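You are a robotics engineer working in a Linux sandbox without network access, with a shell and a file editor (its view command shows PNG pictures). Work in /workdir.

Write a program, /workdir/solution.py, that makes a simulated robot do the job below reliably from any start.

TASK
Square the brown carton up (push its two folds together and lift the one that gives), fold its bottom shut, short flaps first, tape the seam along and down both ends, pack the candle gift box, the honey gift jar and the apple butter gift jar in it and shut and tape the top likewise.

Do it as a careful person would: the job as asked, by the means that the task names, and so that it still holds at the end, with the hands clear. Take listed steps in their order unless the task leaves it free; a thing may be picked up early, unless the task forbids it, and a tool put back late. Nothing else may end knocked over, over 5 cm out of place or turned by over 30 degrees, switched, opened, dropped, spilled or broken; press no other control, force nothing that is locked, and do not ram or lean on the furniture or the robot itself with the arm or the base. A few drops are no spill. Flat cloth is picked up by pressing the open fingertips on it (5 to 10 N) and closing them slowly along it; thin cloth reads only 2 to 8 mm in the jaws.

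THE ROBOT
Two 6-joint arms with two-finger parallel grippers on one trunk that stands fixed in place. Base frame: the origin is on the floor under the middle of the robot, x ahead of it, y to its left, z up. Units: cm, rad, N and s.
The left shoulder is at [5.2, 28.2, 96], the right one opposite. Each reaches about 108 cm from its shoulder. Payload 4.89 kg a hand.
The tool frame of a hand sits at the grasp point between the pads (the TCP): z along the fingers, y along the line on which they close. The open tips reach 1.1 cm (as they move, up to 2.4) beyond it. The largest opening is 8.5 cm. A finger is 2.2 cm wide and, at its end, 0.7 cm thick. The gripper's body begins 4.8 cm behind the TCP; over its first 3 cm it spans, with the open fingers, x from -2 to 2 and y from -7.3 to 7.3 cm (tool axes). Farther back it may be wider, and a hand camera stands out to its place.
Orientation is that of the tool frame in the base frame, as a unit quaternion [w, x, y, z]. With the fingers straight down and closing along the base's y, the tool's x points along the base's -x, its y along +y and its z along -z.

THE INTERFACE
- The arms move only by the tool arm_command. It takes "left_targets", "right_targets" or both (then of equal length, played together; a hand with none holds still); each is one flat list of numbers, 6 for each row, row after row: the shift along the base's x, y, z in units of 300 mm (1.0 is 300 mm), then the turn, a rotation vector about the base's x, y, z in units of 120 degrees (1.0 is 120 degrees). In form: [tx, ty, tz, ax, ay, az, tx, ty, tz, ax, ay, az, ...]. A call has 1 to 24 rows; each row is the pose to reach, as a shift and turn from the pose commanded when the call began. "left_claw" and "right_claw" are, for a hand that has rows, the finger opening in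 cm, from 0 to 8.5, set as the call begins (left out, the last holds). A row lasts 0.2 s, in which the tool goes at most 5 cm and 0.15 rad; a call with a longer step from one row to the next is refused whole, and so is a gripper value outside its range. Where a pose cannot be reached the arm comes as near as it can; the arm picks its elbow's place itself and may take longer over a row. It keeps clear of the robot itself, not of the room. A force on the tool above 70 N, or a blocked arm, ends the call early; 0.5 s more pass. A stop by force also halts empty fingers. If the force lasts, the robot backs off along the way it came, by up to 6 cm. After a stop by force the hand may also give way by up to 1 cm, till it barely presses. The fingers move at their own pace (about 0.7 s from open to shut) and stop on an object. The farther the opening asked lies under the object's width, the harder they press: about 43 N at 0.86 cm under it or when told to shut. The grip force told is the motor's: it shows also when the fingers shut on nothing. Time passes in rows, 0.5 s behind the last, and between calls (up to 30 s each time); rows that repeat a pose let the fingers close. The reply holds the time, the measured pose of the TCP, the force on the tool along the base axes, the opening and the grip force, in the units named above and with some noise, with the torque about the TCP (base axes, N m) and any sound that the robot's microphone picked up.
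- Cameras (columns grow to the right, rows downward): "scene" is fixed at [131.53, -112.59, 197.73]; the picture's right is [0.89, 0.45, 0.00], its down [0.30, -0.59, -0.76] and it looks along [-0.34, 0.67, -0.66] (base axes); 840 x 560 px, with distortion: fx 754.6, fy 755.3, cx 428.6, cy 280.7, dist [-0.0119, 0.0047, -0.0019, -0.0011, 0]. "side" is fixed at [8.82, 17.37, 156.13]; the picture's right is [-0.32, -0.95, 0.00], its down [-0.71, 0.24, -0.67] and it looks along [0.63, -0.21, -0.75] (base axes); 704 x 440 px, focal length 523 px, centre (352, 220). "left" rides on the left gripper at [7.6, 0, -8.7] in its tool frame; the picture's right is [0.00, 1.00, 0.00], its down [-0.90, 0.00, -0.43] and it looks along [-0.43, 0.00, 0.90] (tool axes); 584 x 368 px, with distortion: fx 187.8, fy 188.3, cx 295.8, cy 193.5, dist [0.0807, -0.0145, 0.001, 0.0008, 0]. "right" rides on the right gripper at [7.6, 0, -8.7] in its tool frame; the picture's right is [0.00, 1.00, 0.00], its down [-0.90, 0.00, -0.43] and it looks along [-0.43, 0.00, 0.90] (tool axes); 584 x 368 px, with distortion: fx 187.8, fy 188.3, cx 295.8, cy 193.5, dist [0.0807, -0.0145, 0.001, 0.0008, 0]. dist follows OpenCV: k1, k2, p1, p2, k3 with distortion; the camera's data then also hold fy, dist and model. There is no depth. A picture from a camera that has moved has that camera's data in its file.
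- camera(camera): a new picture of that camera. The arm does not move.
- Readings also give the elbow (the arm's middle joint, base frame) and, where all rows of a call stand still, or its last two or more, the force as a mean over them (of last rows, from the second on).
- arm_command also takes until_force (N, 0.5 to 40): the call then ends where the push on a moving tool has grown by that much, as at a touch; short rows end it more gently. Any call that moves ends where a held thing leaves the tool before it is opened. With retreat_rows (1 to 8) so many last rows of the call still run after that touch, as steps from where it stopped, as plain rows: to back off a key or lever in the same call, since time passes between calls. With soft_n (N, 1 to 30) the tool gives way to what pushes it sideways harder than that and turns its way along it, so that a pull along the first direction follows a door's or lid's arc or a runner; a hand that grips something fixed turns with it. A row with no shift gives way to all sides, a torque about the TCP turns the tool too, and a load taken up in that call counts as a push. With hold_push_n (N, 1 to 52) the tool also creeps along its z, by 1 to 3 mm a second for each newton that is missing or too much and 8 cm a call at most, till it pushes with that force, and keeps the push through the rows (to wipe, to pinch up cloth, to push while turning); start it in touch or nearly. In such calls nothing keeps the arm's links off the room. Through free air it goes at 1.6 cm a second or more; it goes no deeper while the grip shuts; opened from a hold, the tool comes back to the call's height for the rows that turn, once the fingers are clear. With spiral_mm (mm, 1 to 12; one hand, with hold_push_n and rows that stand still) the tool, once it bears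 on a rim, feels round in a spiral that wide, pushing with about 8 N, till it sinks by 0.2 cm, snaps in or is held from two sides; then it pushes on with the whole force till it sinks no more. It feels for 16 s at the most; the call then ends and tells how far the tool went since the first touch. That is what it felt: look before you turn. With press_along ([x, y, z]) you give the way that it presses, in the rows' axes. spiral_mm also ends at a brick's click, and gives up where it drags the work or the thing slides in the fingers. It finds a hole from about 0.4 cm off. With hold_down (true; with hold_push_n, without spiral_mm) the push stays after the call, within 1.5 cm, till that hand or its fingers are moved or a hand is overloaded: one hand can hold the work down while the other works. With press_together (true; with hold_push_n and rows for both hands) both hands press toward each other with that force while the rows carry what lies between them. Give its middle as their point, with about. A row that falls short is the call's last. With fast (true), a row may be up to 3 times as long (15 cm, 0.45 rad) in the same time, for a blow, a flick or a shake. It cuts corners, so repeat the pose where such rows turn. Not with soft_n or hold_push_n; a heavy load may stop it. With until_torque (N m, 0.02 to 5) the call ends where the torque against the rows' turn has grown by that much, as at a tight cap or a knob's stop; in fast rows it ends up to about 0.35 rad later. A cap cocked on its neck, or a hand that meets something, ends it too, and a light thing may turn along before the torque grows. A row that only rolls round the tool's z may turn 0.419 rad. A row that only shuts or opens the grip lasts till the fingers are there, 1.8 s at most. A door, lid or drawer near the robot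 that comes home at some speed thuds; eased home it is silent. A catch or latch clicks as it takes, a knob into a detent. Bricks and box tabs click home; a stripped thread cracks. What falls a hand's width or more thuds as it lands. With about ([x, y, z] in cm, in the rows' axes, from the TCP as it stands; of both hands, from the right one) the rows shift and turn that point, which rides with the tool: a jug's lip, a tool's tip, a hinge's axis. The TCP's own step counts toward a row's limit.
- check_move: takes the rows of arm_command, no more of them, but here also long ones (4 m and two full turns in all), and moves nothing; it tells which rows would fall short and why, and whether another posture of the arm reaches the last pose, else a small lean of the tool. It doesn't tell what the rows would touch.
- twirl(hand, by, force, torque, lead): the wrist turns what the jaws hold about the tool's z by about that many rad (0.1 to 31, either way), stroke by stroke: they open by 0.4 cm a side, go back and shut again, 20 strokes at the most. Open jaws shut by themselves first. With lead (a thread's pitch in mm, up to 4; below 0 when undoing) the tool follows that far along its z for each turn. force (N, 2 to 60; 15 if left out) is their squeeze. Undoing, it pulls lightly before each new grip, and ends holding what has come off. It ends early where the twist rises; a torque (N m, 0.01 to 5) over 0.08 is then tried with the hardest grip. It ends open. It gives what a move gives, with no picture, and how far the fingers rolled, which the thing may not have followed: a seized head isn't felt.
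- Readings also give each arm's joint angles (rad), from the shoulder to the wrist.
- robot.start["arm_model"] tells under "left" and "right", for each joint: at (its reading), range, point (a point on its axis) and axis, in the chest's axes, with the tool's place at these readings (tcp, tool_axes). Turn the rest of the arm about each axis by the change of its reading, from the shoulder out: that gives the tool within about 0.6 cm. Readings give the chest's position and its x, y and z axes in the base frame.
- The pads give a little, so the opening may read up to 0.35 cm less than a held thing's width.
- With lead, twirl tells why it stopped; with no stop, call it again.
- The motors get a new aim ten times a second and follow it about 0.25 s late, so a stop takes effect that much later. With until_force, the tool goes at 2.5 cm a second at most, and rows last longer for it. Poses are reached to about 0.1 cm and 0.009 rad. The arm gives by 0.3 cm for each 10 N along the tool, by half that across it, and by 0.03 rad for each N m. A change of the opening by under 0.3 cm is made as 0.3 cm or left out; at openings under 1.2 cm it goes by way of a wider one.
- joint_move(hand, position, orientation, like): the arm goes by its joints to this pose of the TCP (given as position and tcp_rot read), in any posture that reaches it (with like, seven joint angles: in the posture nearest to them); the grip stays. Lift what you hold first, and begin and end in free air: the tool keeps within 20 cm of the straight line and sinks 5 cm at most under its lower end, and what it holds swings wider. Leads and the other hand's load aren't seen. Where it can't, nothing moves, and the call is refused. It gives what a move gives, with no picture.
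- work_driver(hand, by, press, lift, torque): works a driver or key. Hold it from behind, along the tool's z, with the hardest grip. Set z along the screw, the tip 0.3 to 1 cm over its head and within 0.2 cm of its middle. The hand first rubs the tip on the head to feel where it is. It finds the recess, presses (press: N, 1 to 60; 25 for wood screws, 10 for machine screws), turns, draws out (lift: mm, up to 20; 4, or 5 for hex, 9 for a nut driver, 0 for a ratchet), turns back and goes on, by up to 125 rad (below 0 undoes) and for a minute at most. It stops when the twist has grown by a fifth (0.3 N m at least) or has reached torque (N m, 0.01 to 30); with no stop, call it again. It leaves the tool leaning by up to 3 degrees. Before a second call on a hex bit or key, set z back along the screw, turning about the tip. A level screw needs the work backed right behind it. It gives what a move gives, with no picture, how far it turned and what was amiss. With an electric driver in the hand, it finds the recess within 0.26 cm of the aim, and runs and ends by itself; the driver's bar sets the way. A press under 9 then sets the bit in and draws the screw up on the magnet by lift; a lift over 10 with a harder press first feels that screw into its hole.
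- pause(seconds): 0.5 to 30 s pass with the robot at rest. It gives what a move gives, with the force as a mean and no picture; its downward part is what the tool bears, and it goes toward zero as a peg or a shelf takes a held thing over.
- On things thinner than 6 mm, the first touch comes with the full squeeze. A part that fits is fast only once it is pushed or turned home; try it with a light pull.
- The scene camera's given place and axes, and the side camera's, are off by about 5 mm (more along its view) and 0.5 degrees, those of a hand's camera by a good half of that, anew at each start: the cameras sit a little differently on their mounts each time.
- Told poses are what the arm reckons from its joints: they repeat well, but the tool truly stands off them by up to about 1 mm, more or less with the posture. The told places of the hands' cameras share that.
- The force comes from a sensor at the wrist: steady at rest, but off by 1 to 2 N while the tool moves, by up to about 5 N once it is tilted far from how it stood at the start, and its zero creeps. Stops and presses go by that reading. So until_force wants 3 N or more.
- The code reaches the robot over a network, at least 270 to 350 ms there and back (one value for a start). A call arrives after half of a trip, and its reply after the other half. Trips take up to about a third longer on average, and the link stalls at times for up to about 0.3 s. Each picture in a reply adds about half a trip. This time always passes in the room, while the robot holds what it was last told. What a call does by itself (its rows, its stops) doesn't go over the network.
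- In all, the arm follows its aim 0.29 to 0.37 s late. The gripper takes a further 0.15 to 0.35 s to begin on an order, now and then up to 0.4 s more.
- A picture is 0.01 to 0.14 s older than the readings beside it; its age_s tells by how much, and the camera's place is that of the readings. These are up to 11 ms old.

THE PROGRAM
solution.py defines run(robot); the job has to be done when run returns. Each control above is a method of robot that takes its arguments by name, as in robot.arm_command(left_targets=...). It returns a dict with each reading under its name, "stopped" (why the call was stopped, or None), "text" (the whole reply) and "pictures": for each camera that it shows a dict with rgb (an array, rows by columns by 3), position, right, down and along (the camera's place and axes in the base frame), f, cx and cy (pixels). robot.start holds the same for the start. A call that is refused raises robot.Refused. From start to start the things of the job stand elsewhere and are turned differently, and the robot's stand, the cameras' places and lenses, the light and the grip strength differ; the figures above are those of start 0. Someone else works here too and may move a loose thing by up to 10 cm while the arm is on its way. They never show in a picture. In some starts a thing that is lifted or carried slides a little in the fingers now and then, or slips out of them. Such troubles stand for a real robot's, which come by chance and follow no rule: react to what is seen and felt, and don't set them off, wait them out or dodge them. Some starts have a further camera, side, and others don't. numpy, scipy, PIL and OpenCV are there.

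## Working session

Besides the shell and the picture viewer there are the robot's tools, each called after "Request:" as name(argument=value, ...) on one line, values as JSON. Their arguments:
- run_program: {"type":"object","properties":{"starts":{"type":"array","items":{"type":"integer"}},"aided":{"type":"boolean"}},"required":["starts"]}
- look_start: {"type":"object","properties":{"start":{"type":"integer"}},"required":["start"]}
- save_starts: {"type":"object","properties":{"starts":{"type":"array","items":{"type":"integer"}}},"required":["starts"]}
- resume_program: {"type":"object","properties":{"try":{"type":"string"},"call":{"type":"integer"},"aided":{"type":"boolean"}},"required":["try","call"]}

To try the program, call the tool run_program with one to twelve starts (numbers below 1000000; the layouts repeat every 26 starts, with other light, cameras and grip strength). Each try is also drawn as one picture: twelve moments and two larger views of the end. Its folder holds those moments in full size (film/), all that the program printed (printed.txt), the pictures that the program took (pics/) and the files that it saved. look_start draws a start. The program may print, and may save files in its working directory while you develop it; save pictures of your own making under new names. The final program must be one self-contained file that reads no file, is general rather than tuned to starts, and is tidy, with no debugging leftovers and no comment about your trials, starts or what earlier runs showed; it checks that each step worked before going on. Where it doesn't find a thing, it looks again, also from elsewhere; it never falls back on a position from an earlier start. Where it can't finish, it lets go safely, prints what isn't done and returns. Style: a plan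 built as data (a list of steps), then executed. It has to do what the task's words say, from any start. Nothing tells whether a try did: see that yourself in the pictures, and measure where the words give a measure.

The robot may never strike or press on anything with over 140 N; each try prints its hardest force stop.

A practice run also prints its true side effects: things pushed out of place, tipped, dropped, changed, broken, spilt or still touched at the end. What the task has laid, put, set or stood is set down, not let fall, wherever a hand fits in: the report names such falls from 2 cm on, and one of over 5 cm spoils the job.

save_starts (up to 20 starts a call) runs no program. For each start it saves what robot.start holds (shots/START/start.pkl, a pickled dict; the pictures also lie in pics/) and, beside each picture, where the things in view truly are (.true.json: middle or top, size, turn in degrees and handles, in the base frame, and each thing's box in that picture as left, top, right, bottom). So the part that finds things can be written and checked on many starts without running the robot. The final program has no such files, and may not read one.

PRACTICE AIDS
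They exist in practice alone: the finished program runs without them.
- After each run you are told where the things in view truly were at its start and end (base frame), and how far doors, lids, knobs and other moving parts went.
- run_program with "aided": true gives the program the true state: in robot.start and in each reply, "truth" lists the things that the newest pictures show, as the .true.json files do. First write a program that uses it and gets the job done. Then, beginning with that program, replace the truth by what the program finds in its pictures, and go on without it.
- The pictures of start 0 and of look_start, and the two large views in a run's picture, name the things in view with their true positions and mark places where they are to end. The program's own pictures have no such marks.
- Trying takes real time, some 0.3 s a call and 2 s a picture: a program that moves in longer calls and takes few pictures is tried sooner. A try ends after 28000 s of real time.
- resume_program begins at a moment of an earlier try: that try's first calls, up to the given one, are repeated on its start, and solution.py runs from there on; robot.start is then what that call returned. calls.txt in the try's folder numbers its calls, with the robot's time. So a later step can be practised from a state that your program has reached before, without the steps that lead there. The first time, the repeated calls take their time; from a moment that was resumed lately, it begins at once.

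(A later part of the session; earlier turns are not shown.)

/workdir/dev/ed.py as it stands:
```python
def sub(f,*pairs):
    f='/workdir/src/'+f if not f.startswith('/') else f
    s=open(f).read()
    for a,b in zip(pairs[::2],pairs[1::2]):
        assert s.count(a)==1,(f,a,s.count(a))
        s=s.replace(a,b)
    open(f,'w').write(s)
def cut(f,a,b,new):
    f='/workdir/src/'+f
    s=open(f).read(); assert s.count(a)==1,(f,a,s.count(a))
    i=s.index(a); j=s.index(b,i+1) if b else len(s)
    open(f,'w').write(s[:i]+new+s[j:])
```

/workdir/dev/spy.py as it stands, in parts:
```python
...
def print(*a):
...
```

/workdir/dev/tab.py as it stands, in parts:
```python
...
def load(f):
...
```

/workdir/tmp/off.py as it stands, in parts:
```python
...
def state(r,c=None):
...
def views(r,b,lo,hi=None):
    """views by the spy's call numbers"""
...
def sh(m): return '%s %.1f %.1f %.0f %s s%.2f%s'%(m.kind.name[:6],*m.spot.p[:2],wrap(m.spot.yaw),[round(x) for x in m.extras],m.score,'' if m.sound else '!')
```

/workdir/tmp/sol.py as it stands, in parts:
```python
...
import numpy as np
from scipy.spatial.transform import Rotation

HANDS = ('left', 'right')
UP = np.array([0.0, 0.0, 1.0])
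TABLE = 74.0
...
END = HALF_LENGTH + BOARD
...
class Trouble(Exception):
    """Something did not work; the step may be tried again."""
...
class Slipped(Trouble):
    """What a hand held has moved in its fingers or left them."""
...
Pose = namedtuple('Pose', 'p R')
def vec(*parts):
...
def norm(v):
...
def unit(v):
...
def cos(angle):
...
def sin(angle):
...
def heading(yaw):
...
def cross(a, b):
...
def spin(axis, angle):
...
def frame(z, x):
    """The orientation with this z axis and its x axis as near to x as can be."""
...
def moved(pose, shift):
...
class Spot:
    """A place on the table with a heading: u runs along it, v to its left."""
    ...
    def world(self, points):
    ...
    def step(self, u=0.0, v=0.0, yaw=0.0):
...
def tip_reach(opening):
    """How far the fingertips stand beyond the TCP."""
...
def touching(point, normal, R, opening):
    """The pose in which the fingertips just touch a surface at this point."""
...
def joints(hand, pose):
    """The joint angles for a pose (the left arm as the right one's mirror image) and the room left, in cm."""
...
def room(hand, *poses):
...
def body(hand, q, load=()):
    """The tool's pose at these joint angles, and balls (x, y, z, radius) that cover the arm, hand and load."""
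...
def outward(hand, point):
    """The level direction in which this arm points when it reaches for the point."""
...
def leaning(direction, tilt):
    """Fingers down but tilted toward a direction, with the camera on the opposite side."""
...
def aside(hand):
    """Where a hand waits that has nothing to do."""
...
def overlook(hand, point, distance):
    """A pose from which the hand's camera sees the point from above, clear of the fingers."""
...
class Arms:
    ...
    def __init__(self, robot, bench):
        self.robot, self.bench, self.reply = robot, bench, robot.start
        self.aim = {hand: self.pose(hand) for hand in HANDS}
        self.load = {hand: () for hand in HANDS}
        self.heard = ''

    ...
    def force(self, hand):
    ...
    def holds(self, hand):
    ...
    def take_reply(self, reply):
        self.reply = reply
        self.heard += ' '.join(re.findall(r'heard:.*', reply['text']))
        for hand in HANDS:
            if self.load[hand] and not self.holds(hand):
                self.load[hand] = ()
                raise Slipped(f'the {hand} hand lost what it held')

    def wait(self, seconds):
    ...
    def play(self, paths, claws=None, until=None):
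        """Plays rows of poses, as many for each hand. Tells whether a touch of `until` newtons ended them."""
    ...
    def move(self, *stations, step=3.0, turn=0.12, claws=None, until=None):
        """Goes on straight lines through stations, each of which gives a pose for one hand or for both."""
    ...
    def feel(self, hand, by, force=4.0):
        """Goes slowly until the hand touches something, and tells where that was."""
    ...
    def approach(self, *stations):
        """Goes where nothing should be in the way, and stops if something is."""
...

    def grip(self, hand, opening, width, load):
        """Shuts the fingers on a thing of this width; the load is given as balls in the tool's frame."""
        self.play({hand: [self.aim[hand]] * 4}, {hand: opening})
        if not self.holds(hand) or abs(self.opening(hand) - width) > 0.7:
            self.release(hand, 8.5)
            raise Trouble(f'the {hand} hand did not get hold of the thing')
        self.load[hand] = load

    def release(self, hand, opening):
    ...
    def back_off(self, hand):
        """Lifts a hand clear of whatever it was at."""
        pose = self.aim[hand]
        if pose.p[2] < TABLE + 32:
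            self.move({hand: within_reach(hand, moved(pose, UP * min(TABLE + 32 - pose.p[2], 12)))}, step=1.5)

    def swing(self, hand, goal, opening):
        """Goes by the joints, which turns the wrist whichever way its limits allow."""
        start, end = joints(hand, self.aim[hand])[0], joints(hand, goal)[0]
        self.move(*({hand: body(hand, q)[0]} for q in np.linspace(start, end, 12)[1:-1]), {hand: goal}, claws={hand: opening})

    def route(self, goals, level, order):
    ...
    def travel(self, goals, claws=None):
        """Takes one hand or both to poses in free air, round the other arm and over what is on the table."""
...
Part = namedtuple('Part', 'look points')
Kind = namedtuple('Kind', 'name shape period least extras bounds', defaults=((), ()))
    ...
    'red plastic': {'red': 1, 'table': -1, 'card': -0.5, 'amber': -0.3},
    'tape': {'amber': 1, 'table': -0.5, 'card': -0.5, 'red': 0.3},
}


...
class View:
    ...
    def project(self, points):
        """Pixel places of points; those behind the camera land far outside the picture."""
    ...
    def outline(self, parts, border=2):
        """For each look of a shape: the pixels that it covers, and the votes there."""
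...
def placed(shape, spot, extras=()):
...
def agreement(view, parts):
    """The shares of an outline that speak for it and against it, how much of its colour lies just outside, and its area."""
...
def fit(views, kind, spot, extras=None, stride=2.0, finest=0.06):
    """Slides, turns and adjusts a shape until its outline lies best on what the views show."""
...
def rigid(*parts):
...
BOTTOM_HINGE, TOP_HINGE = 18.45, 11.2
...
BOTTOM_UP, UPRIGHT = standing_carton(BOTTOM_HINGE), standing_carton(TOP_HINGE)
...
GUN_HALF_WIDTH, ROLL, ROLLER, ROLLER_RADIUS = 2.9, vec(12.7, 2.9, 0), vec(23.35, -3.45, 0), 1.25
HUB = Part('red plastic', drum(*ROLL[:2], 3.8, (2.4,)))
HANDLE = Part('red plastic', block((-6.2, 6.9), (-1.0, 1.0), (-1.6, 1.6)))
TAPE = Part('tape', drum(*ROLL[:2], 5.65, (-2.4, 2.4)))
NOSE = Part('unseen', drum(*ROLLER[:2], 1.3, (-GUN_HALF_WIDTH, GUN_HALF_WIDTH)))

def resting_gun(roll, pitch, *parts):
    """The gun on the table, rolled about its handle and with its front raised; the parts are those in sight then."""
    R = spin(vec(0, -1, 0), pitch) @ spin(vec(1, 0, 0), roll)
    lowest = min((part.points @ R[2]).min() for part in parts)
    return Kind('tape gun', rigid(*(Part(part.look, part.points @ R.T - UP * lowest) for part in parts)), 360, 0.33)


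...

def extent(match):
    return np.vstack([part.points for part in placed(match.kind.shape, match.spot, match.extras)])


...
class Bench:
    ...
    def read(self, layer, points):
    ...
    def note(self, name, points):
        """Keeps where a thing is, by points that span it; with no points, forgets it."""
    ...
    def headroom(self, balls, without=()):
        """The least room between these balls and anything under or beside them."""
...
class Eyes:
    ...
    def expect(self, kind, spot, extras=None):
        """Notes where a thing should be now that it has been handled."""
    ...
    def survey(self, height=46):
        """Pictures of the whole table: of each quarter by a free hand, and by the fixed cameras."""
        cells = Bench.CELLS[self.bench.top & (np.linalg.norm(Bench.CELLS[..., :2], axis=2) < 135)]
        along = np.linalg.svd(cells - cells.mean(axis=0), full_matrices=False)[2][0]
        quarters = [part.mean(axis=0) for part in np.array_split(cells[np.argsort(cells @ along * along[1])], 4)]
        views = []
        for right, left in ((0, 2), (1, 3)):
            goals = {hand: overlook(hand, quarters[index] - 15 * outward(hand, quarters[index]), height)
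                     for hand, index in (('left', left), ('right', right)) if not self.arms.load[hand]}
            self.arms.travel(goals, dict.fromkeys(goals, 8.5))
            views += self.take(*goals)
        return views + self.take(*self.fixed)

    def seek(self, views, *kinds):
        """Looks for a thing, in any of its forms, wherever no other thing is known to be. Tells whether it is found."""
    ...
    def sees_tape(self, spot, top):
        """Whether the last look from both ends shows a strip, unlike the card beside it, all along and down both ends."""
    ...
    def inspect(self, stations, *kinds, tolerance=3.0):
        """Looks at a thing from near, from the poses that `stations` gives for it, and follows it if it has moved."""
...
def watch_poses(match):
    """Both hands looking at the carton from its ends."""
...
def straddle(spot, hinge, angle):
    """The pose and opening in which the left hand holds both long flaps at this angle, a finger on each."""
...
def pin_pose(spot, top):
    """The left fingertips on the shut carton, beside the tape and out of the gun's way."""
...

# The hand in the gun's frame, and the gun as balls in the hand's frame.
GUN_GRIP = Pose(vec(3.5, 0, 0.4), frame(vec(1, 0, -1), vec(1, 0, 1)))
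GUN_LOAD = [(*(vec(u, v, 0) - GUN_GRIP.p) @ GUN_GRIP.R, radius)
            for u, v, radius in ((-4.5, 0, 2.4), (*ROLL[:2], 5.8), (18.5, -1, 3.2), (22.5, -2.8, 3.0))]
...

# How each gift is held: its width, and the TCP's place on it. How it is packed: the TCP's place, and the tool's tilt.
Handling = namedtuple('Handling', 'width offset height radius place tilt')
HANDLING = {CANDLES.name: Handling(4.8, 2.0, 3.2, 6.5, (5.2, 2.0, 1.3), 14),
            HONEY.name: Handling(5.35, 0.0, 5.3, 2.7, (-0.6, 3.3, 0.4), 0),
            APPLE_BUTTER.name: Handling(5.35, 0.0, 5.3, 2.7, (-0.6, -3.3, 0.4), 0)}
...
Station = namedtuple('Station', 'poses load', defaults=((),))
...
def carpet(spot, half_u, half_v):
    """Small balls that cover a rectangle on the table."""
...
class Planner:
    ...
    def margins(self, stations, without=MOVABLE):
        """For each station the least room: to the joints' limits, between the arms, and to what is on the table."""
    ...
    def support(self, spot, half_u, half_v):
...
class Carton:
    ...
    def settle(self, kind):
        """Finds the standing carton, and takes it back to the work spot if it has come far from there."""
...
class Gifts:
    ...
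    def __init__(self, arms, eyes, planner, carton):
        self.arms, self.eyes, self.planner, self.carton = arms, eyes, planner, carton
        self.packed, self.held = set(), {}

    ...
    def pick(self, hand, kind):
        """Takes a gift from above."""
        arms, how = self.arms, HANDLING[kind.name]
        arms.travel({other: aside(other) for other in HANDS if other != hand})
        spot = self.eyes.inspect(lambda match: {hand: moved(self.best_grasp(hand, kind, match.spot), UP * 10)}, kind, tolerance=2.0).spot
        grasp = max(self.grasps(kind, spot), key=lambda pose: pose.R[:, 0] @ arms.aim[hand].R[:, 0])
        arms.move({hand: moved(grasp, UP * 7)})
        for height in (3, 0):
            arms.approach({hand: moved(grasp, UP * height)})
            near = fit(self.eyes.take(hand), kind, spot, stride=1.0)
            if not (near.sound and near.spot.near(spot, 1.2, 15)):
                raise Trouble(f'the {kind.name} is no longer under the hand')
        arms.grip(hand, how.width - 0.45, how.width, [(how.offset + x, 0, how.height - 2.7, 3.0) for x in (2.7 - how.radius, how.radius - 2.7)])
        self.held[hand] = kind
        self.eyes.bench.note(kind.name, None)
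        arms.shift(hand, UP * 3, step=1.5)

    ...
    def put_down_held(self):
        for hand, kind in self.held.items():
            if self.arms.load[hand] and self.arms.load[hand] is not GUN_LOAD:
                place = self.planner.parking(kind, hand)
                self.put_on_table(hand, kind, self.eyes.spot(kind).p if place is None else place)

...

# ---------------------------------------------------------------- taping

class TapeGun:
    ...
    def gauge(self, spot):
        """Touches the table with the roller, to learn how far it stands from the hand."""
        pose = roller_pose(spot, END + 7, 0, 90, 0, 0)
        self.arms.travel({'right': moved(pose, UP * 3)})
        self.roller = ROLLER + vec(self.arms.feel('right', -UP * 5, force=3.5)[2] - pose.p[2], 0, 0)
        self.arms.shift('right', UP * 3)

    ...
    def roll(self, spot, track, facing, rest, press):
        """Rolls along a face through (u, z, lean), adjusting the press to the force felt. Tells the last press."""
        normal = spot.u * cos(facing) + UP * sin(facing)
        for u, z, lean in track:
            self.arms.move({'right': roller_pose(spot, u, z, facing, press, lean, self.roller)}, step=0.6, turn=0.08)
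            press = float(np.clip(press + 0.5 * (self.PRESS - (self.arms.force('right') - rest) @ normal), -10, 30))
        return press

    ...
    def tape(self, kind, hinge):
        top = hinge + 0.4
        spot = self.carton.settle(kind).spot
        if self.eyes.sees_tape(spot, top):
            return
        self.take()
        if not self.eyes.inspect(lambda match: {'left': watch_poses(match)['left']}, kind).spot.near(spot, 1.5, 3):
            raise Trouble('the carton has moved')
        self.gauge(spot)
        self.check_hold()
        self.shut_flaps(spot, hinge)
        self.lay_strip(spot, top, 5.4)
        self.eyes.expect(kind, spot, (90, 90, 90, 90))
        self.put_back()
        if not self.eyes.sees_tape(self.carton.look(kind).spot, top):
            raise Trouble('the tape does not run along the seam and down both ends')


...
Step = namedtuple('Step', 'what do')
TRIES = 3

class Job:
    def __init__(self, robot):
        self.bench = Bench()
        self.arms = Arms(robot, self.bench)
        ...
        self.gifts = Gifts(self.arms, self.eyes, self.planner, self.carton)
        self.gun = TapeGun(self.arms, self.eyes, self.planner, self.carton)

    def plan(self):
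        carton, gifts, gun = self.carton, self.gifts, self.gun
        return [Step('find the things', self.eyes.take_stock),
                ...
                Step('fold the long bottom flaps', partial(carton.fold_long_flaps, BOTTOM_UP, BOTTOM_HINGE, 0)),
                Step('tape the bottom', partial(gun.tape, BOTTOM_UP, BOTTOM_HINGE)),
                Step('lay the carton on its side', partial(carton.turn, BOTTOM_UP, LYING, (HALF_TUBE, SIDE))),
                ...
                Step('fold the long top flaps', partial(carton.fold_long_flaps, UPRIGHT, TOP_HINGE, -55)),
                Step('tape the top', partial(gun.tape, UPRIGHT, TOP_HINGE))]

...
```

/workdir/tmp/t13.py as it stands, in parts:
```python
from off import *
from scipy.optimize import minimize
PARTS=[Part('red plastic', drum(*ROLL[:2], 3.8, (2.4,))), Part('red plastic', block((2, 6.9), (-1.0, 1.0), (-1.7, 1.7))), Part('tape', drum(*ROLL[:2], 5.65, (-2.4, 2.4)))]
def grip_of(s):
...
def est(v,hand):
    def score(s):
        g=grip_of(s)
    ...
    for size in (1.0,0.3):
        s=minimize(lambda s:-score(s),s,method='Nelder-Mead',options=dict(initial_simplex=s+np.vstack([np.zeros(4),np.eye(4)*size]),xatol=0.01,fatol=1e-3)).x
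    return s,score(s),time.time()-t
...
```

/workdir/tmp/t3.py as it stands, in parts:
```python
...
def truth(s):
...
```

View /workdir/tmp/a.png

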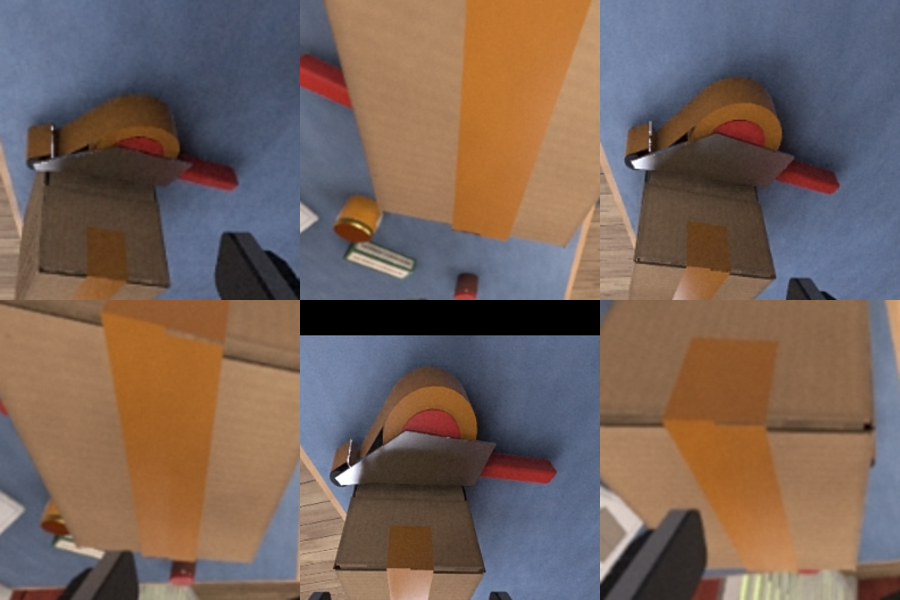

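```bash
cd /workdir/dev; python3 - <<'E'
from ed import *
import os
sub('1_base.py','from scipy.spatial.transform','from scipy.optimize import minimize\nfrom scipy.spatial.transform')
sub('2_arms.py',"""        self.load = {hand: () for hand in HANDS}
""","""        self.held, self.load = dict.fromkeys(HANDS), dict.fromkeys(HANDS, ())
""","""            if self.load[hand] and not self.holds(hand):
                self.load[hand] = ()
                raise Slipped(f'the {hand} hand lost what it held')
""","""            if self.held[hand] and not self.holds(hand):
                lost, self.held[hand], self.load[hand] = self.held[hand], None, ()
                raise Slipped(f'the {lost.name} has slipped from the {hand} hand')
""","""    def grip(self, hand, opening, width, load):""","""    def grip(self, hand, kind, opening, width, load):""",
"""did not get hold of the thing')
        self.load[hand] = load
""","""did not get hold of the {kind.name}')
        self.held[hand], self.load[hand] = kind, load
        self.bench.note(kind.name, None)
""","""        self.load[hand] = ()
        self.play(""","""        self.held[hand], self.load[hand] = None, ()
        self.play(""",
"""        pose = self.aim[hand]
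        if pose.p[2] < TABLE + 32:
""","""        pose = self.aim[hand]
        if self.held[hand] and self.bench.headroom(body(hand, joints(hand, pose)[0], self.load[hand])[1]) > 1.5:
            return
        if pose.p[2] < TABLE + 32:
""")
sub('5_eyes.py','if not self.arms.load[hand]}','if not self.arms.held[hand]}')
cut('3_sight.py','def resting_gun','def extent','''def resting_gun(roll, pitch, least, *parts):
    """The gun on the table, rolled about its handle and with its front raised; the parts are those in sight then."""
    R = spin(vec(0, -1, 0), pitch) @ spin(vec(1, 0, 0), roll)
    lowest = min((part.points @ R[2]).min() for part in parts)
    return Kind('tape gun', rigid(*(Part(part.look, part.points @ R.T - UP * lowest) for part in parts)), 360, least)


def beside_plate(part):
    return Part(part.look, part.points[part.points[:, 1] > ROLL[1]] * vec(1, 1, -1))


GUN = resting_gun(0, 0, 0.33, HUB, HANDLE, TAPE, NOSE)
GUN_PLATE_UP = resting_gun(180, 0, 0.25, Part(HANDLE.look, np.minimum(HANDLE.points, 4.5)), beside_plate(HUB), beside_plate(TAPE), NOSE)
GUN_ON_ROLL, GUN_ON_ROLLER = resting_gun(-90, 23, 0.25, HANDLE, TAPE, NOSE), resting_gun(90, 7, 0.25, HANDLE, TAPE, NOSE)
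GUNS = (GUN, GUN_PLATE_UP, GUN_ON_ROLL, GUN_ON_ROLLER)


''')
cut('6_poses.py',"# The hand in the gun's frame","# How each gift is held",'''# The hand in the gun's frame, as it is meant to hold it.
GUN_GRIP = Pose(vec(3.5, 0, 0.4), frame(vec(1, 0, -1), vec(1, 0, 1)))


def gun_load(grip):
    """The gun as balls in the frame of the hand."""
    return [(*(vec(u, v, 0) - grip.p) @ grip.R, radius)
            for u, v, radius in ((-4.5, 0, 2.4), (*ROLL[:2], 5.8), (18.5, -1, 3.2), (22.5, -2.8, 3.0))]


def gun_grip_pose(spot, grip=GUN_GRIP):
    return Pose(spot.world(grip.p + UP * GUN_HALF_WIDTH), spot.axes.T @ grip.R)


def roller_pose(spot, u, z, facing, press, lean, grip=GUN_GRIP):
    """The right hand bearing with the gun's roller on the point (u, z) of a face, allowing for how the grip gives.

    The face looks toward +u at 0 and up at 90. The gun hangs straight down at a lean of 0.
    """
    normal, along = spot.u * cos(facing) + UP * sin(facing), spot.u * sin(lean) - UP * cos(lean)
    across, lever = cross(-spot.v, along), ROLLER[0] - grip.p[0]
    give = press * (0.04 * along * (along @ normal) + 3e-4 * lever ** 2 * across * (across @ normal))
    axes = np.column_stack([along, across, -spot.v])
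    origin = spot.at(u, 0, z) + normal * ROLLER_RADIUS - give - axes @ ROLLER
    return Pose(origin + axes @ grip.p, axes @ grip.R)


''')
s=open('/workdir/src/6_poses.py').read().replace('GUN_LOAD','gun_load(GUN_GRIP)'); open('/workdir/src/6_poses.py','w').write(s)
s=open('/workdir/src/8_gifts.py').read(); i=s.index('# ---------------------------------------------------------------- taping')
open('/workdir/src/8a_gifts.py','w').write(s[:i]); open('/workdir/tmp/old_gun.py','w').write(s[i:]); os.remove('/workdir/src/8_gifts.py')
sub('8a_gifts.py',"self.packed, self.held = set(), {}","self.packed = set()",
"arms.grip(hand, how.width - 0.45,","arms.grip(hand, kind, how.width - 0.45,",
"""        self.held[hand] = kind
        self.eyes.bench.note(kind.name, None)
""","","""        for hand, kind in self.held.items():
            if self.arms.load[hand] and self.arms.load[hand] is not GUN_LOAD:
""","""        for hand, kind in self.arms.held.items():
            if kind and kind.name in HANDLING:
""")
E
cat > /workdir/src/8b_gun.py <<'E'
# ---------------------------------------------------------------- handling the tape gun

def over_grip(grip):
    return moved(grip, UP * 9 - grip.R[:, 2] * 3)


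def camera_over(R):
    return R @ np.diag([-1.0, -1.0, 1.0])


def tipping_poses(kind, spot):
    """Shut fingertips beside the top of the roll of a gun on edge, on the side of its hub, and pushed through."""
    side = 1 if kind is GUN_ON_ROLL else -1
    points = [spot.at(ROLL[0], side * beside, height) for beside, height in ((8, 19), (8, 9), (-3.5, 9))]
    for tilt in range(0, 51, 5):
        R = leaning(outward('right', points[1]), tilt)
        poses = [Pose(point - R[:, 2] * tip_reach(0), R) for point in points]
        if room('right', *poses) > 2.5:
            break
    return poses


def flipping_poses(spot):
    """The hand on the end of the handle: raising it until the gun hangs, and, rolled over, laying it down again."""
    up = [Pose(spot.at(u, 0, z), camera_over(leaning(spot.u, tilt))) for u, z, tilt in ((-3, 3.3, 45), (-1, 14, 45), (9, 31, 50))]
    down = [Pose(spot.at(u, 0, z), leaning(spot.u, tilt))
            for u, z, tilt in ((9, 31, 50), (11, 29.5, 62), (3, 20, 50), (-1.5, 12, 40), (-3, 3.6, 30))]
    return up, down


def gun_stations(kind, spot):
    """What the right hand has to reach in order to take the gun, or to right it, where it lies."""
    if kind is GUN:
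        return [Station({'right': pose}) for pose in (gun_grip_pose(spot), over_grip(gun_grip_pose(spot)))]
    if kind is GUN_PLATE_UP:
        up, down = flipping_poses(spot)
        swung = [(0, beside, 18, 6.0) for beside in (-14, 14)]
        return [Station({'right': pose}) for pose in (up[0], up[-1], down[1], down[-1])] + [Station({'right': down[0]}, swung)]
    return [Station({'right': pose}) for pose in tipping_poses(kind, spot)[1:]]


def drag_points(kind, spot):
    """Points on top of the gun by which it can be dragged: the end of the handle, the roll, its near rim, the roller."""
    if kind is GUN_ON_ROLL or kind is GUN_ON_ROLLER:
        return [vec(-4, 0, 3.2)]
    mirror = vec(1, 1 if kind is GUN else -1, 1)
    roll = ROLL * mirror + UP * 5.3
    return [vec(-5, 0, 4.6), roll, roll - 4.5 * spot.axes @ outward('right', spot.world(roll)), ROLLER * mirror + UP * 5.8]


def dragged(spot, point, way, length):
    """Where the gun comes to lie when a point of it is drawn along a heading."""
    lever, yaw = 0.8 * (point[:2] - (11, 0)), spot.yaw
    for _ in range(length):
        yaw += math.degrees((lever[0] * sin(way - yaw) - lever[1] * cos(way - yaw)) / (25 + lever @ lever))
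    return Spot(*(spot.world(point) + heading(way) * length)[:2], yaw).step(*-point[:2])


def slid_grip(slide):
    """The hand in the gun's frame after the roll has shifted by slide[:3] and the gun has pitched about it."""
    R = spin(vec(0, 1, 0), 5 * slide[3])
    return Pose(ROLL + R @ (GUN_GRIP.p - ROLL) - slide[:3], R @ GUN_GRIP.R)


class TapeGun:
    """Fetches the tape gun with the right hand however it lies, follows it in the fingers, and puts it back."""
    AROUND = (GUN.name,)

    def __init__(self, arms, eyes, planner):
        self.arms, self.eyes, self.planner, self.bench = arms, eyes, planner, planner.bench
        self.home, self.grip, self.first_sight, self.slide = None, GUN_GRIP, np.zeros(4), np.zeros(4)

    def look(self):
        return self.eyes.inspect(lambda match: {'right': overlook('right', match.spot.at(8), 28)}, *GUNS)

    def ease(self, kind, spot):
        """The room that the hand has to take or right the gun at a spot."""
        return self.planner.margins(gun_stations(kind, spot), ('table', GUN.name)).min()

    def finger_on(self, point):
        """Shut fingertips on a point, as upright and as far beyond it as they can reach, with the room that they have."""
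        choices = []
        for beyond, tilt, turn in itertools.product((0.5, 0.1, -0.3), range(20, 71, 3), (-9, 9, -14, 14)):
            way = spin(UP, turn) @ outward('right', point)
            pose = touching(point + way * (1.1 * cos(tilt) + beyond), UP, camera_over(leaning(way, tilt)), 0)
            choices.append((min(room('right', pose), 1.2) + 0.5 * beyond, pose))
        return max(choices, key=lambda choice: choice[0])[1]

    def best_drag(self, kind, spot):
        """The fingers' pose, the shift and the spot after it, for the drag that leaves the gun easiest to handle."""
        def clearance(place):
            return min(self.planner.support(place.step(8), 12, 3), self.bench.headroom(carpet(place.step(9), 16, 6), self.AROUND + ('table',)))

        def finger_room(pose):
            return self.planner.margins([Station({'right': pose})], self.AROUND + ('table',))[0]

        choices = []
        for rank, point in enumerate(drag_points(kind, spot)):
            finger = self.finger_on(spot.world(point))
            for way, length in itertools.product(range(0, 360, 15), (4, 8, 13, 19)) if finger_room(finger) > 0.1 else ():
                after, shift = dragged(spot, point, way, length), heading(way) * length
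                lack = (min(clearance(after) - 3, 0) + min(finger_room(moved(finger, shift)) - 0.5, 0)
                        + min(clearance(dragged(spot, point, way, length // 2)) - min(clearance(spot), 0), 0))
                choices.append((min(self.ease(kind, after), 4) + 3 * lack - 0.05 * length - 0.3 * rank, finger, shift, after))
        if not choices:
            raise Trouble('the tape gun is out of reach')
        return max(choices, key=lambda choice: choice[0])[1:]

    def drag(self, kind, spot):
        finger, shift, after = self.best_drag(kind, spot)
        self.arms.travel({'right': moved(finger, UP * 4 - finger.R[:, 2] * 4)}, {'right': 0})
        self.arms.move({'right': moved(finger, UP * 2)}, step=1.5)
        if self.arms.feel('right', -UP * 4, force=6)[2] > finger.p[2] - 1.5:
            self.arms.shift('right', -UP * 0.4)
            self.arms.shift('right', shift, step=0.6)
            self.eyes.expect(kind, after)
        self.arms.shift('right', UP * 6 - finger.R[:, 2] * 2, step=1.5)

    def tip(self, kind, spot):
        """Pushes a gun that stands on edge over onto its side plate."""
        above, beside, through = tipping_poses(kind, spot)
        self.arms.travel({'right': above}, {'right': 0})
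        self.arms.approach({'right': beside})
        self.arms.move({'right': through}, step=0.5, until=12)
        self.arms.shift('right', UP * 8)
        self.eyes.expect(GUN, Spot(*(spot.p + unit(through.p - beside.p) * 4)[:2], spot.yaw))

    def close_on(self, kind, grip, opening, load):
        self.arms.move({'right': moved(grip, UP * 4 - grip.R[:, 2] * 3)}, claws={'right': 6})
        self.arms.approach({'right': grip})
        self.arms.grip('right', kind, opening, 2.2, load)

    def flip(self, spot):
        """Turns over a gun that lies plate up. Held lightly by the end of its handle, it pivots in the fingers."""
        spot = self.eyes.inspect(lambda match: {'right': over_grip(gun_grip_pose(match.spot))}, GUN_PLATE_UP, tolerance=2.0).spot
        up, down = flipping_poses(spot)
        self.close_on(GUN_PLATE_UP, up[0], 1.7, ())
        try:
            self.arms.move(*({'right': pose} for pose in up[1:]), step=1.0, turn=0.05)
            self.arms.swing('right', down[0], 1.7, turn=0.08)
            self.arms.move(*({'right': pose} for pose in down[1:]), step=0.7, turn=0.05)
        finally:
            self.arms.release('right', 6)
        self.arms.shift('right', UP * 8 - spot.u * 4)
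        self.eyes.expect(GUN, spot)

    def make_ready(self, needed=1.0):
        """Rights the gun and drags it until the hand has the needed room at its handle."""
        for _ in range(12):
            kind, spot = self.look()[:2]
            ease = self.ease(kind, spot)
            if kind is GUN and ease > needed:
                return
            self.arms.travel({'left': aside('left')})
            if ease <= 1.0:
                self.drag(kind, spot)
            elif kind is GUN_PLATE_UP:
                self.flip(spot)
            else:
                self.tip(kind, spot)
        raise Trouble('the tape gun does not come to lie where it can be taken')

    def sight(self):
        """How the gun sits in the fingers by the hand's camera, in the terms of slid_grip."""
        hand, view = self.arms.pose('right'), self.eyes.take('right')[0]
        parts = (HUB, TAPE, Part(HANDLE.look, np.maximum(HANDLE.points, (2, -9, -9))))

        def misfit(slide):
            grip = slid_grip(slide)
            shape = [Part(part.look, hand.p + (part.points - grip.p) @ grip.R @ hand.R.T) for part in parts]
            return -sum(float((mask * votes).sum()) for mask, votes in view.outline(shape))

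        slide = np.zeros(4)
        for size in (1.0, 0.3):
            options = {'initial_simplex': slide + size * np.eye(5, 4, -1), 'xatol': 0.01, 'fatol': 1.0}
            slide = minimize(misfit, slide, method='Nelder-Mead', options=options).x
        return slide

    def follow(self):
        """Takes note if the gun has slid in the fingers. Tells whether they still hold it well enough for work."""
        slide = self.sight() - self.first_sight
        if np.abs(slide - self.slide).max() > 0.4:
            before, after = slid_grip(self.slide), slid_grip(slide)
            self.slide, self.grip = slide, Pose(self.grip.p + after.p - before.p, after.R)
            self.arms.load['right'] = gun_load(self.grip)
        along, beside, high = self.grip.p - GUN_GRIP.p
        return -4.5 < along < 2 and abs(beside) < 0.8 and abs(high) < 1.0 and abs(5 * slide[3]) < 12

    def take(self):
        self.make_ready()
        spot = self.eyes.inspect(lambda match: {'right': over_grip(gun_grip_pose(match.spot))}, GUN, tolerance=2.0).spot
        self.close_on(GUN, gun_grip_pose(spot), 0, gun_load(GUN_GRIP))
        self.grip, self.first_sight, self.slide = GUN_GRIP, self.sight(), np.zeros(4)
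        if not self.home or not self.in_the_way():
            self.home = spot
        self.arms.shift('right', UP * 4, step=1.5)

    def put_back(self):
        arms = self.arms
        if arms.held['right'] is GUN:
            arms.travel({'right': moved(gun_grip_pose(self.home, self.grip), UP * 5)})
            self.follow()
            grip = gun_grip_pose(self.home, self.grip)
            arms.move({'right': moved(grip, UP * 2.5)}, step=1.0)
            arms.feel('right', -UP * 4.5, force=3.5)
            arms.release('right', 6)
            arms.shift('right', UP * 6 - grip.R[:, 2] * 4)
            self.eyes.expect(GUN, self.home)

    def astray(self):
        return GUN.name not in self.bench.things

    def in_the_way(self):
        return np.linalg.norm((extent(self.eyes.known[GUN.name]) - self.planner.work.p)[:, :2], axis=1).min() < 27

    def clear_away(self):
        """Finds the gun if it has slipped from the hand, and takes it away if it lies near the carton."""
        if self.astray() and not any(self.eyes.seek(self.eyes.survey(height), *GUNS) for height in (40, 30, 50)):
            raise Trouble('the tape gun is not to be found')
        if self.home and self.in_the_way():
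            self.take()
            self.put_back()

    def tidy(self):
        self.clear_away()
        self.make_ready(-math.inf)


# ---------------------------------------------------------------- taping

class Taper:
    """Lays a strip of tape over the carton's seam."""
    PRESS, TAB, WAITING = 6.5, 5.4, END + 13

    def __init__(self, arms, eyes, carton, gun):
        self.arms, self.eyes, self.carton, self.gun = arms, eyes, carton, gun

    def at(self, spot, *place):
        return {'right': roller_pose(spot, *place, self.gun.grip)}

    def check_hold(self):
        if not self.gun.follow():
            raise Slipped('the tape gun has slid too far in the fingers')

    def gauge(self, spot):
        """Touches the table with the roller, to learn how far it stands from the hand."""
        self.arms.travel(self.at(spot, self.WAITING, 5, 90, 0, 0))
        self.check_hold()
        self.arms.move(self.at(spot, self.WAITING, 2, 90, 0, 0), step=1.5)
        early = self.arms.feel('right', -UP * 4, force=3.5)[2] - self.at(spot, self.WAITING, 0, 90, 0, 0)['right'].p[2]
        self.gun.grip = moved(self.gun.grip, vec(-early, 0, 0))
        self.arms.shift('right', UP * 3)

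    def shut_flaps(self, spot, hinge):
        self.arms.travel({'left': moved(straddle(spot, hinge, 30)[0], UP * 5)}, {'left': 8.5})
        for angle in (30, 40, 47, 55, 65, 80, 90):
            pose, opening = straddle(spot, hinge, angle)
            self.arms.move({'left': pose}, step=0.4, claws={'left': opening})

    def roll(self, spot, track, facing, rest, press):
        """Rolls along a face through (u, z, lean), adjusting the press to the force felt. Tells the last press."""
        normal = spot.u * cos(facing) + UP * sin(facing)
        for u, z, lean in track:
            self.arms.move(self.at(spot, u, z, facing, press, lean), step=0.6, turn=0.08)
            press = float(np.clip(press + 0.5 * (self.PRESS - (self.arms.force('right') - rest) @ normal), -10, 30))
        return press

    def up_far_end(self, spot, top):
        """Sets the tape on the far end and rolls it up onto the top. Tells the force of the hanging gun."""
        arms, at, low = self.arms, partial(self.at, spot), top - self.TAB
        arms.move(at(END + 2.5, low, 0, 0, 0), step=2.0)
        self.check_hold()
        arms.move(at(END + 2.5, low, 0, 0, 0))
        rest = arms.force('right')
        far = END + (arms.feel('right', -spot.u * 4.5, force=3) - at(END, low, 0, 0, 0)['right'].p) @ spot.u
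        self.check_hold()
        arms.shift('left', -UP * 0.6, step=0.3)
        self.roll(spot, [(far, z, 0) for z in (low, low, top - 4.3, top - 2.5, top - 1)], 0, rest, self.PRESS)
        arms.move(*(at(far - 0.45 + 0.45 * cos(facing), top - 0.45 + 0.45 * sin(facing), facing, self.PRESS, 0)
                    for facing in range(15, 91, 15)), step=0.25)
        return rest

    def along_seam(self, spot, top, rest):
        """Rolls along the top. Half way, once the tape holds the flaps, the left hand makes room and pins the carton."""
        arms, pin = self.arms, pin_pose(spot, top)
        press = self.roll(spot, [(u, top, 0) for u in (10, 8.5, 6, 3)], 90, rest, self.PRESS + 3)
        arms.shift('left', UP * 3, step=0.5)
        arms.shift('left', spot.v * 10 - spot.u * 8 + UP * 3)
        arms.swing('left', moved(pin, spot.v * 6 - spot.u * 5 + UP * 4), 0)
        arms.move({'left': moved(pin, UP * 1.5)})
        arms.move({'left': moved(pin, -UP * 0.9)}, step=0.3)
        self.roll(spot, [(u, top, lean) for u, lean in ((0, 8), (-3, 17), (-6, 25), (-8.5, 31), (-10.6, 35))], 90, rest, press)

    def down_near_end(self, spot, top, rest):
        """Takes the roller round the near edge without a load, rolls down, and tilts the gun until its blade cuts."""
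        arms, at, near = self.arms, partial(self.at, spot), -END - 0.25
        arms.move(*(at(near + 0.2 + 0.2 * cos(facing), top - 0.1 + 0.2 * sin(facing), facing, 0, lean)
                    for facing, lean in ((90, 38), (120, 44), (150, 50), (180, 56))), step=0.4)
        for _ in range(5):
            arms.move(at(near, top - 1.1, 180, 0, 56), step=0.4)
            if (arms.force('right') - rest)[2] < 8:
                break
            near -= 0.35
            arms.move(at(near + 0.35, top, 180, 0, 56), at(near, top, 180, 0, 56), step=0.4)
        track = [(near + 0.45, top - down, 56) for down in (1.4, 1.4, 2.4, 3.5, 4.6, self.TAB)]
        press = self.roll(spot, track, 180, arms.force('right'), self.PRESS)
        arms.heard = ''
        for lean in (52, 48, 46, *range(44, 37, -1)):
            arms.move(at(*track[-1][:2], 180, press - 3, lean), step=0.4)
            if 'snap' in arms.heard:
                break
        arms.shift('right', -spot.u * (4 if 'snap' in arms.heard else 14), step=1.0)

    def lay_strip(self, kind, spot, hinge):
        arms, at, top = self.arms, partial(self.at, spot), hinge + 0.4
        self.gauge(spot)
        self.shut_flaps(spot, hinge)
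        rest = self.up_far_end(spot, top)
        self.along_seam(spot, top, rest)
        self.down_near_end(spot, top, rest)
        self.eyes.expect(kind, spot, (90, 90, 90, 90))
        arms.shift('left', UP * 4, step=1.0)
        arms.shift('left', spot.v * 12 + UP * 6)
        arms.move(at(-END - 4, top + 5, 180, 0, 42), at(END + 4, top + 5, 90, 0, 0), at(self.WAITING, top - 2, 90, 0, 0),
                  at(self.WAITING, 5, 90, 0, 0), step=2.0)

    def tape(self, kind, hinge):
        if self.gun.astray():
            self.carton.look(kind)
        self.gun.clear_away()
        spot = self.carton.settle(kind).spot
        if self.eyes.sees_tape(spot, hinge + 0.4):
            return
        self.gun.take()
        if not self.eyes.inspect(lambda match: {'left': watch_poses(match)['left']}, kind).spot.near(spot, 1.5, 3):
            raise Trouble('the carton has moved')
        self.lay_strip(kind, spot, hinge)
        self.gun.put_back()
        if not self.eyes.sees_tape(self.carton.look(kind).spot, hinge + 0.4):
            raise Trouble('the tape does not run along the seam and down both ends')


E
cd /workdir/dev; python3 - <<'E'
from ed import *
sub('2_arms.py','def swing(self, hand, goal, opening):','def swing(self, hand, goal, opening, turn=0.12):',"{hand: goal}, claws={hand: opening})","{hand: goal},\n                  turn=turn, claws={hand: opening})")
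sub('9_plan.py',"TapeGun(self.arms, self.eyes, self.planner, self.carton)","TapeGun(self.arms, self.eyes, self.planner)\n        self.taper = Taper(self.arms, self.eyes, self.carton, self.gun)",
"carton, gifts, gun = self.carton, self.gifts, self.gun","carton, gifts, taper = self.carton, self.gifts, self.taper",
"partial(gun.tape, BOTTOM_UP","partial(taper.tape, BOTTOM_UP","partial(gun.tape, UPRIGHT, TOP_HINGE))]","partial(taper.tape, UPRIGHT, TOP_HINGE)),\n                Step('leave the tape gun in order', self.gun.tidy)]","TRIES = 3","TRIES = 5")
E
cd /workdir; cat src/[0-9]*.py > tmp/sol.py; cd tmp; python3 t15.py
```

```text
056_start20 2 ['99.3 -47.1 82 [] s41.05!', '98.7 -46.5 101 [] s46.25!', '98.9 -48.2 95 [] s131.81', '99.2 -47.8 97 [] s115.07'] 0.8s ([[98.7, -48.4, 77.2]], 95.0, 90)
056_start20 5 ['99.2 -47.6 81 [] s106.28!', '98.5 -47.3 103 [] s39.61!', '98.9 -48.0 96 [] s182.53', '99.4 -47.3 95 [] s153.33'] 1.4s ([[98.7, -48.4, 77.2]], 95.0, 90)
056_start21 2 ['103.5 -43.0 113 [] s22.70!', '152.1 -29.9 47 [] s21.64!', '103.0 -42.8 124 [] s94.38', '103.0 -42.8 125 [] s92.64'] 0.6s ([[103.4, -42.9, 77.2]], 125.0, 90)
056_start21 5 ['103.7 -43.3 110 [] s-15.94!', '103.4 -43.5 140 [] s-5.45!', '103.3 -43.0 123 [] s168.02', '103.3 -42.5 125 [] s150.67!'] 1.4s ([[103.4, -42.9, 77.2]], 125.0, 90)
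052_start9 5 ['70.9 14.0 -170 [] s-39.55!', '72.2 14.1 37 [] s89.11!', '72.3 13.8 21 [] s46.71!', '72.5 13.7 23 [] s37.43!'] 1.3s ([[71.9, 13.5, 76.9]], -150.0, 180)
055_start11 1 ['127.7 -29.5 141 [] s42.88', '127.8 -29.5 170 [] s15.61', '127.3 -29.5 166 [] s29.79', '127.7 -28.6 169 [] s24.90'] 0.4s ([[128.7, -29.7, 76.9]], 142.0, 0)
056_start16 1 ['96.6 -36.9 59 [] s142.65', '110.7 -15.1 -120 [] s56.70', '104.0 -21.9 25 [] s-6.50!', '96.3 -37.8 79 [] s62.86'] 0.4s ([[96.5, -36.9, 76.9]], 60.0, 0)
056_start16 8 ['96.7 -36.8 60 [] s619.85', '95.8 -36.4 85 [] s263.56', '96.4 -37.1 77 [] s288.09', '97.1 -37.3 81 [] s305.49'] 2.4s ([[96.5, -36.9, 76.9]], 60.0, 0)
```

```bash
cd /workdir/tmp; cat > t17.py <<'E'
from off import *
tiles=[]
for r,lo,hi in (('056_start20',163,171),('056_start21',204,212),('052_start9',225,231)):
  b,e,p=state(r if r[:3]!='052' else '055_start9'); b.things={}
  vs=views(r,b,lo,hi)
  T=[k for v in vs for k in ((v.truth['things'] if isinstance(v.truth,dict) else v.truth) or []) if 'gun' in k['name']][0]
  n=0
  for v in vs:
    c=v.project(vec(*T['centre']))
    if not (40<c[0]<v.size[0]-40 and 30<c[1]<v.size[1]-30) or n>2: continue
    im=Image.open(v.file).convert('RGB'); R=int(20*v.focal[0]/((vec(*T['centre'])-v.eye)@v.axes[2]))
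    tiles.append(im.crop((int(c[0]-R),int(c[1]-R),int(c[0]+R),int(c[1]+R))).resize((260,260))); n+=1
W=Image.new('RGB',(260*3,780))
for i,t in enumerate(tiles[:9]): W.paste(t,(260*(i%3),260*(i//3)))
W.save('a.png')
E
python3 t17.py
```

```text
(no output)
```

View /workdir/tmp/a.png

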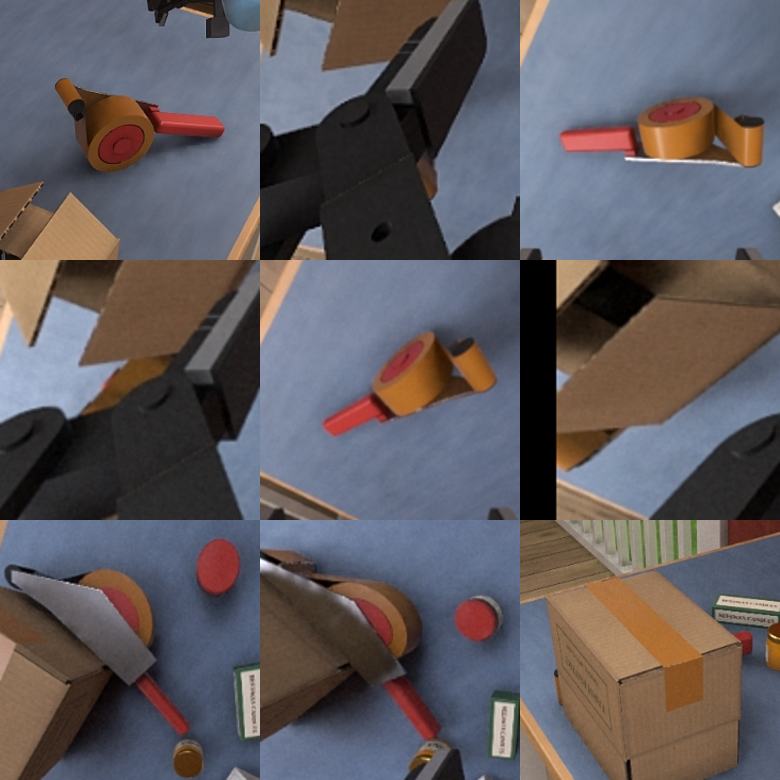

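```bash
cd /workdir/dev; python3 - <<'E'
from ed import *
sub('3_sight.py',"""    'tape': {'amber': 1, 'table': -0.5, 'card': -0.5, 'red': 0.3},
""","""    'tape': {'amber': 1, 'table': -0.5, 'card': -0.5, 'red': 0.3},
    'shaded tape': {'amber': 1, 'card': 0.4, 'table': -1},
""","""    return Part(part.look, part.points[part.points[:, 1] > ROLL[1]] * vec(1, 1, -1))
""","""    return part.points[part.points[:, 1] > ROLL[1]] * vec(1, 1, -1)
""","""GUN_PLATE_UP = resting_gun(180, 0, 0.25, Part(HANDLE.look, np.minimum(HANDLE.points, 4.5)), beside_plate(HUB), beside_plate(TAPE), NOSE)
GUN_ON_ROLL, GUN_ON_ROLLER = resting_gun(-90, 23, 0.25, HANDLE, TAPE, NOSE), resting_gun(90, 7, 0.25, HANDLE, TAPE, NOSE)
""","""GUN_PLATE_UP = resting_gun(180, 0, 0.25, HANDLE._replace(points=np.minimum(HANDLE.points, 4.5)),
                           HUB._replace(points=beside_plate(HUB)), Part('shaded tape', beside_plate(TAPE)), NOSE)
GUN_ON_ROLL, GUN_ON_ROLLER = (resting_gun(roll, pitch, 0.25, HANDLE, TAPE, NOSE._replace(look='shaded tape'))
                              for roll, pitch in ((-90, 23), (90, 7)))
""")
E
cd /workdir; cat src/[0-9]*.py > tmp/sol.py; cd tmp; python3 t15.py; cat > t18.py <<'E'
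from off import *
b,e,p=state('055_start9'); b.things={}
for v in views('052_start9',b,200,240):
    T=[k for k in ((v.truth['things'] if isinstance(v.truth,dict) else v.truth) or []) if 'gun' in k['name']]
    if T:
        s=Spot(*T[0]['handles'][0][:2],T[0]['yaw']); m=fit([v],GUN_PLATE_UP,s)
        print(os.path.basename(v.file),s.p[:2],s.yaw,sh(m),agreement(v,placed(GUN_PLATE_UP.shape,m.spot)).round(2))
E
python3 t18.py
```

```text
056_start20 2 ['99.3 -47.1 82 [] s41.05!', '98.5 -46.3 102 [] s51.50!', '98.9 -48.2 96 [] s133.33', '99.2 -47.8 96 [] s111.90'] 1.0s ([[98.7, -48.4, 77.2]], 95.0, 90)
056_start20 5 ['99.2 -47.6 81 [] s106.28!', '98.6 -48.4 105 [] s40.81!', '98.9 -48.3 96 [] s213.32', '99.5 -47.8 90 [] s79.35!'] 1.8s ([[98.7, -48.4, 77.2]], 95.0, 90)
056_start21 2 ['103.5 -43.0 113 [] s22.70!', '102.9 -42.4 140 [] s43.33', '103.0 -43.1 123 [] s11.66', '103.0 -42.8 124 [] s93.75'] 0.8s ([[103.4, -42.9, 77.2]], 125.0, 90)
056_start21 5 ['103.7 -43.3 110 [] s-15.94!', '104.0 -43.8 148 [] s94.86!', '103.3 -42.9 126 [] s221.17', '103.4 -42.7 124 [] s120.27!'] 1.9s ([[103.4, -42.9, 77.2]], 125.0, 90)
052_start9 5 ['70.9 14.0 -170 [] s-39.55!', '71.5 13.5 -148 [] s225.58', '72.3 13.8 20 [] s52.98!', '72.6 13.7 24 [] s40.44!'] 2.1s ([[71.9, 13.5, 76.9]], -150.0, 180)
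055_start11 1 ['127.7 -29.5 141 [] s42.88', '127.7 -29.6 168 [] s13.75', '127.2 -29.5 166 [] s30.17', '127.5 -28.6 168 [] s23.73'] 0.7s ([[128.7, -29.7, 76.9]], 142.0, 0)
056_start16 1 ['96.6 -36.9 59 [] s142.65', '110.0 -15.4 -122 [] s56.98', '102.3 -24.1 168 [] s0.00!', '96.2 -37.9 78 [] s50.03'] 0.6s ([[96.5, -36.9, 76.9]], 60.0, 0)
056_start16 8 ['96.7 -36.8 60 [] s619.85', '95.9 -36.4 85 [] s252.76', '96.3 -37.0 76 [] s234.32!', '97.1 -37.5 83 [] s293.19!'] 3.9s ([[96.5, -36.9, 76.9]], 60.0, 0)
248_left.png [88.6 -4.2] -160.0 tape g 88.1 -3.6 -155 [] s99.51 [6.4000e-01 5.0000e-02 0.0000e+00 1.6824e+02]
249_right.png [88.6 -4.2] -160.0 tape g 92.6 -9.2 -102 [] s46.51 [  0.54   0.17   0.   127.4 ]
251_left.png [88.6 -4.2] -160.0 tape g 88.3 -3.7 -156 [] s95.84 [5.9000e-01 4.0000e-02 0.0000e+00 1.7605e+02]
252_right.png [88.6 -4.2] -160.0 tape g 95.4 -8.5 -112 [] s47.65 [  0.57   0.18   0.   121.65]
262_left.png [71.9 13.5] -150.0 tape g 71.5 13.6 -148 [] s105.99 [6.3000e-01 2.0000e-02 2.0000e-02 1.8043e+02]
263_right.png [71.9 13.5] -150.0 tape g 73.6 11.0 -110 [] s55.08 [6.0000e-01 1.3000e-01 5.0000e-02 1.2814e+02]
265_right.png [71.9 13.5] -150.0 tape g 71.9 13.5 -150 [] s0.00! [0. 0. 0. 0.]
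266_scene.png [71.9 13.5] -150.0 tape g 74.6 12.1 -166 [] s11.80 [3.7000e-01 4.0000e-02 0.0000e+00 1.1783e+02]
268_left.png [71.9 13.5] -150.0 tape g 71.4 13.3 -148 [] s74.35 [5.3000e-01 1.0000e-02 1.0000e-02 1.4505e+02]
269_right.png [71.9 13.5] -150.0 tape g 71.9 13.5 -150 [] s0.00! [0. 0. 0. 0.]
272_right.png [71.9 13.5] -150.0 tape g 71.4 13.7 -150 [] s58.19 [5.0000e-01 1.0000e-02 0.0000e+00 1.1723e+02]
275_right.png [71.9 13.5] -150.0 tape g 71.9 13.5 -150 [] s0.00! [0. 0. 0. 0.]
276_scene.png [71.9 13.5] -150.0 tape g 74.3 13.3 -164 [] s13.48 [4.2000e-01 4.0000e-02 0.0000e+00 1.1864e+02]
278_left.png [71.9 13.5] -150.0 tape g 71.5 13.3 -148 [] s73.84 [5.2000e-01 1.0000e-02 1.0000e-02 1.4519e+02]
279_right.png [71.9 13.5] -150.0 tape g 71.9 13.5 -150 [] s0.00! [0. 0. 0. 0.]
282_right.png [71.9 13.5] -150.0 tape g 71.4 13.7 -150 [] s57.83 [5.100e-01 1.000e-02 0.000e+00 1.163e+02]
```

```bash
cd /workdir/tmp; cat > t18.py <<'E'
from off import *
b,e,p=state('056_start21'); s=Spot(103.4,-42.9,125)
tiles=[]
for v in views('056_start21',b,204,212):
    print(os.path.basename(v.file),[ (sh(fit([v],k,s))[7:],agreement(v,placed(k.shape,s)).round(2).tolist()) for k in GUNS[2:]])
E
python3 t18.py
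```

```text
243_right.png [('103.4 -42.9 125 [] s0.00!', [0.0, 0.0, 0.0, 0.0]), ('102.9 -42.6 125 [] s79.66', [0.58, 0.06, 0.04, 177.1])]
244_scene.png [('103.5 -42.7 125 [] s11.82', [0.52, 0.05, 0.01, 85.52]), ('103.0 -42.9 121 [] s12.36', [0.63, 0.08, 0.02, 83.21])]
246_left.png [('104.2 -43.4 125 [] s20.83!', [0.17, 0.07, 0.0, 169.85]), ('104.6 -42.0 129 [] s29.72!', [0.22, 0.07, 0.0, 174.77])]
247_right.png [('103.1 -42.7 126 [] s137.09', [0.68, 0.08, 0.01, 223.13]), ('104.2 -44.0 114 [] s68.16', [0.55, 0.21, 0.02, 222.09])]
249_left.png [('113.5 -54.1 125 [] s7.67!', [0.12, 0.3, 0.0, 212.72]), ('113.5 -54.1 125 [] s24.32!', [0.15, 0.31, 0.0, 220.77])]
250_right.png [('103.3 -43.1 126 [] s93.34', [0.62, 0.12, 0.0, 178.07]), ('103.3 -42.7 123 [] s38.52!', [0.47, 0.23, 0.0, 181.76])]
251_scene.png [('103.8 -44.0 125 [] s15.84', [0.7, 0.11, 0.01, 85.52]), ('102.6 -42.9 120 [] s16.46', [0.75, 0.08, 0.02, 83.21])]
```

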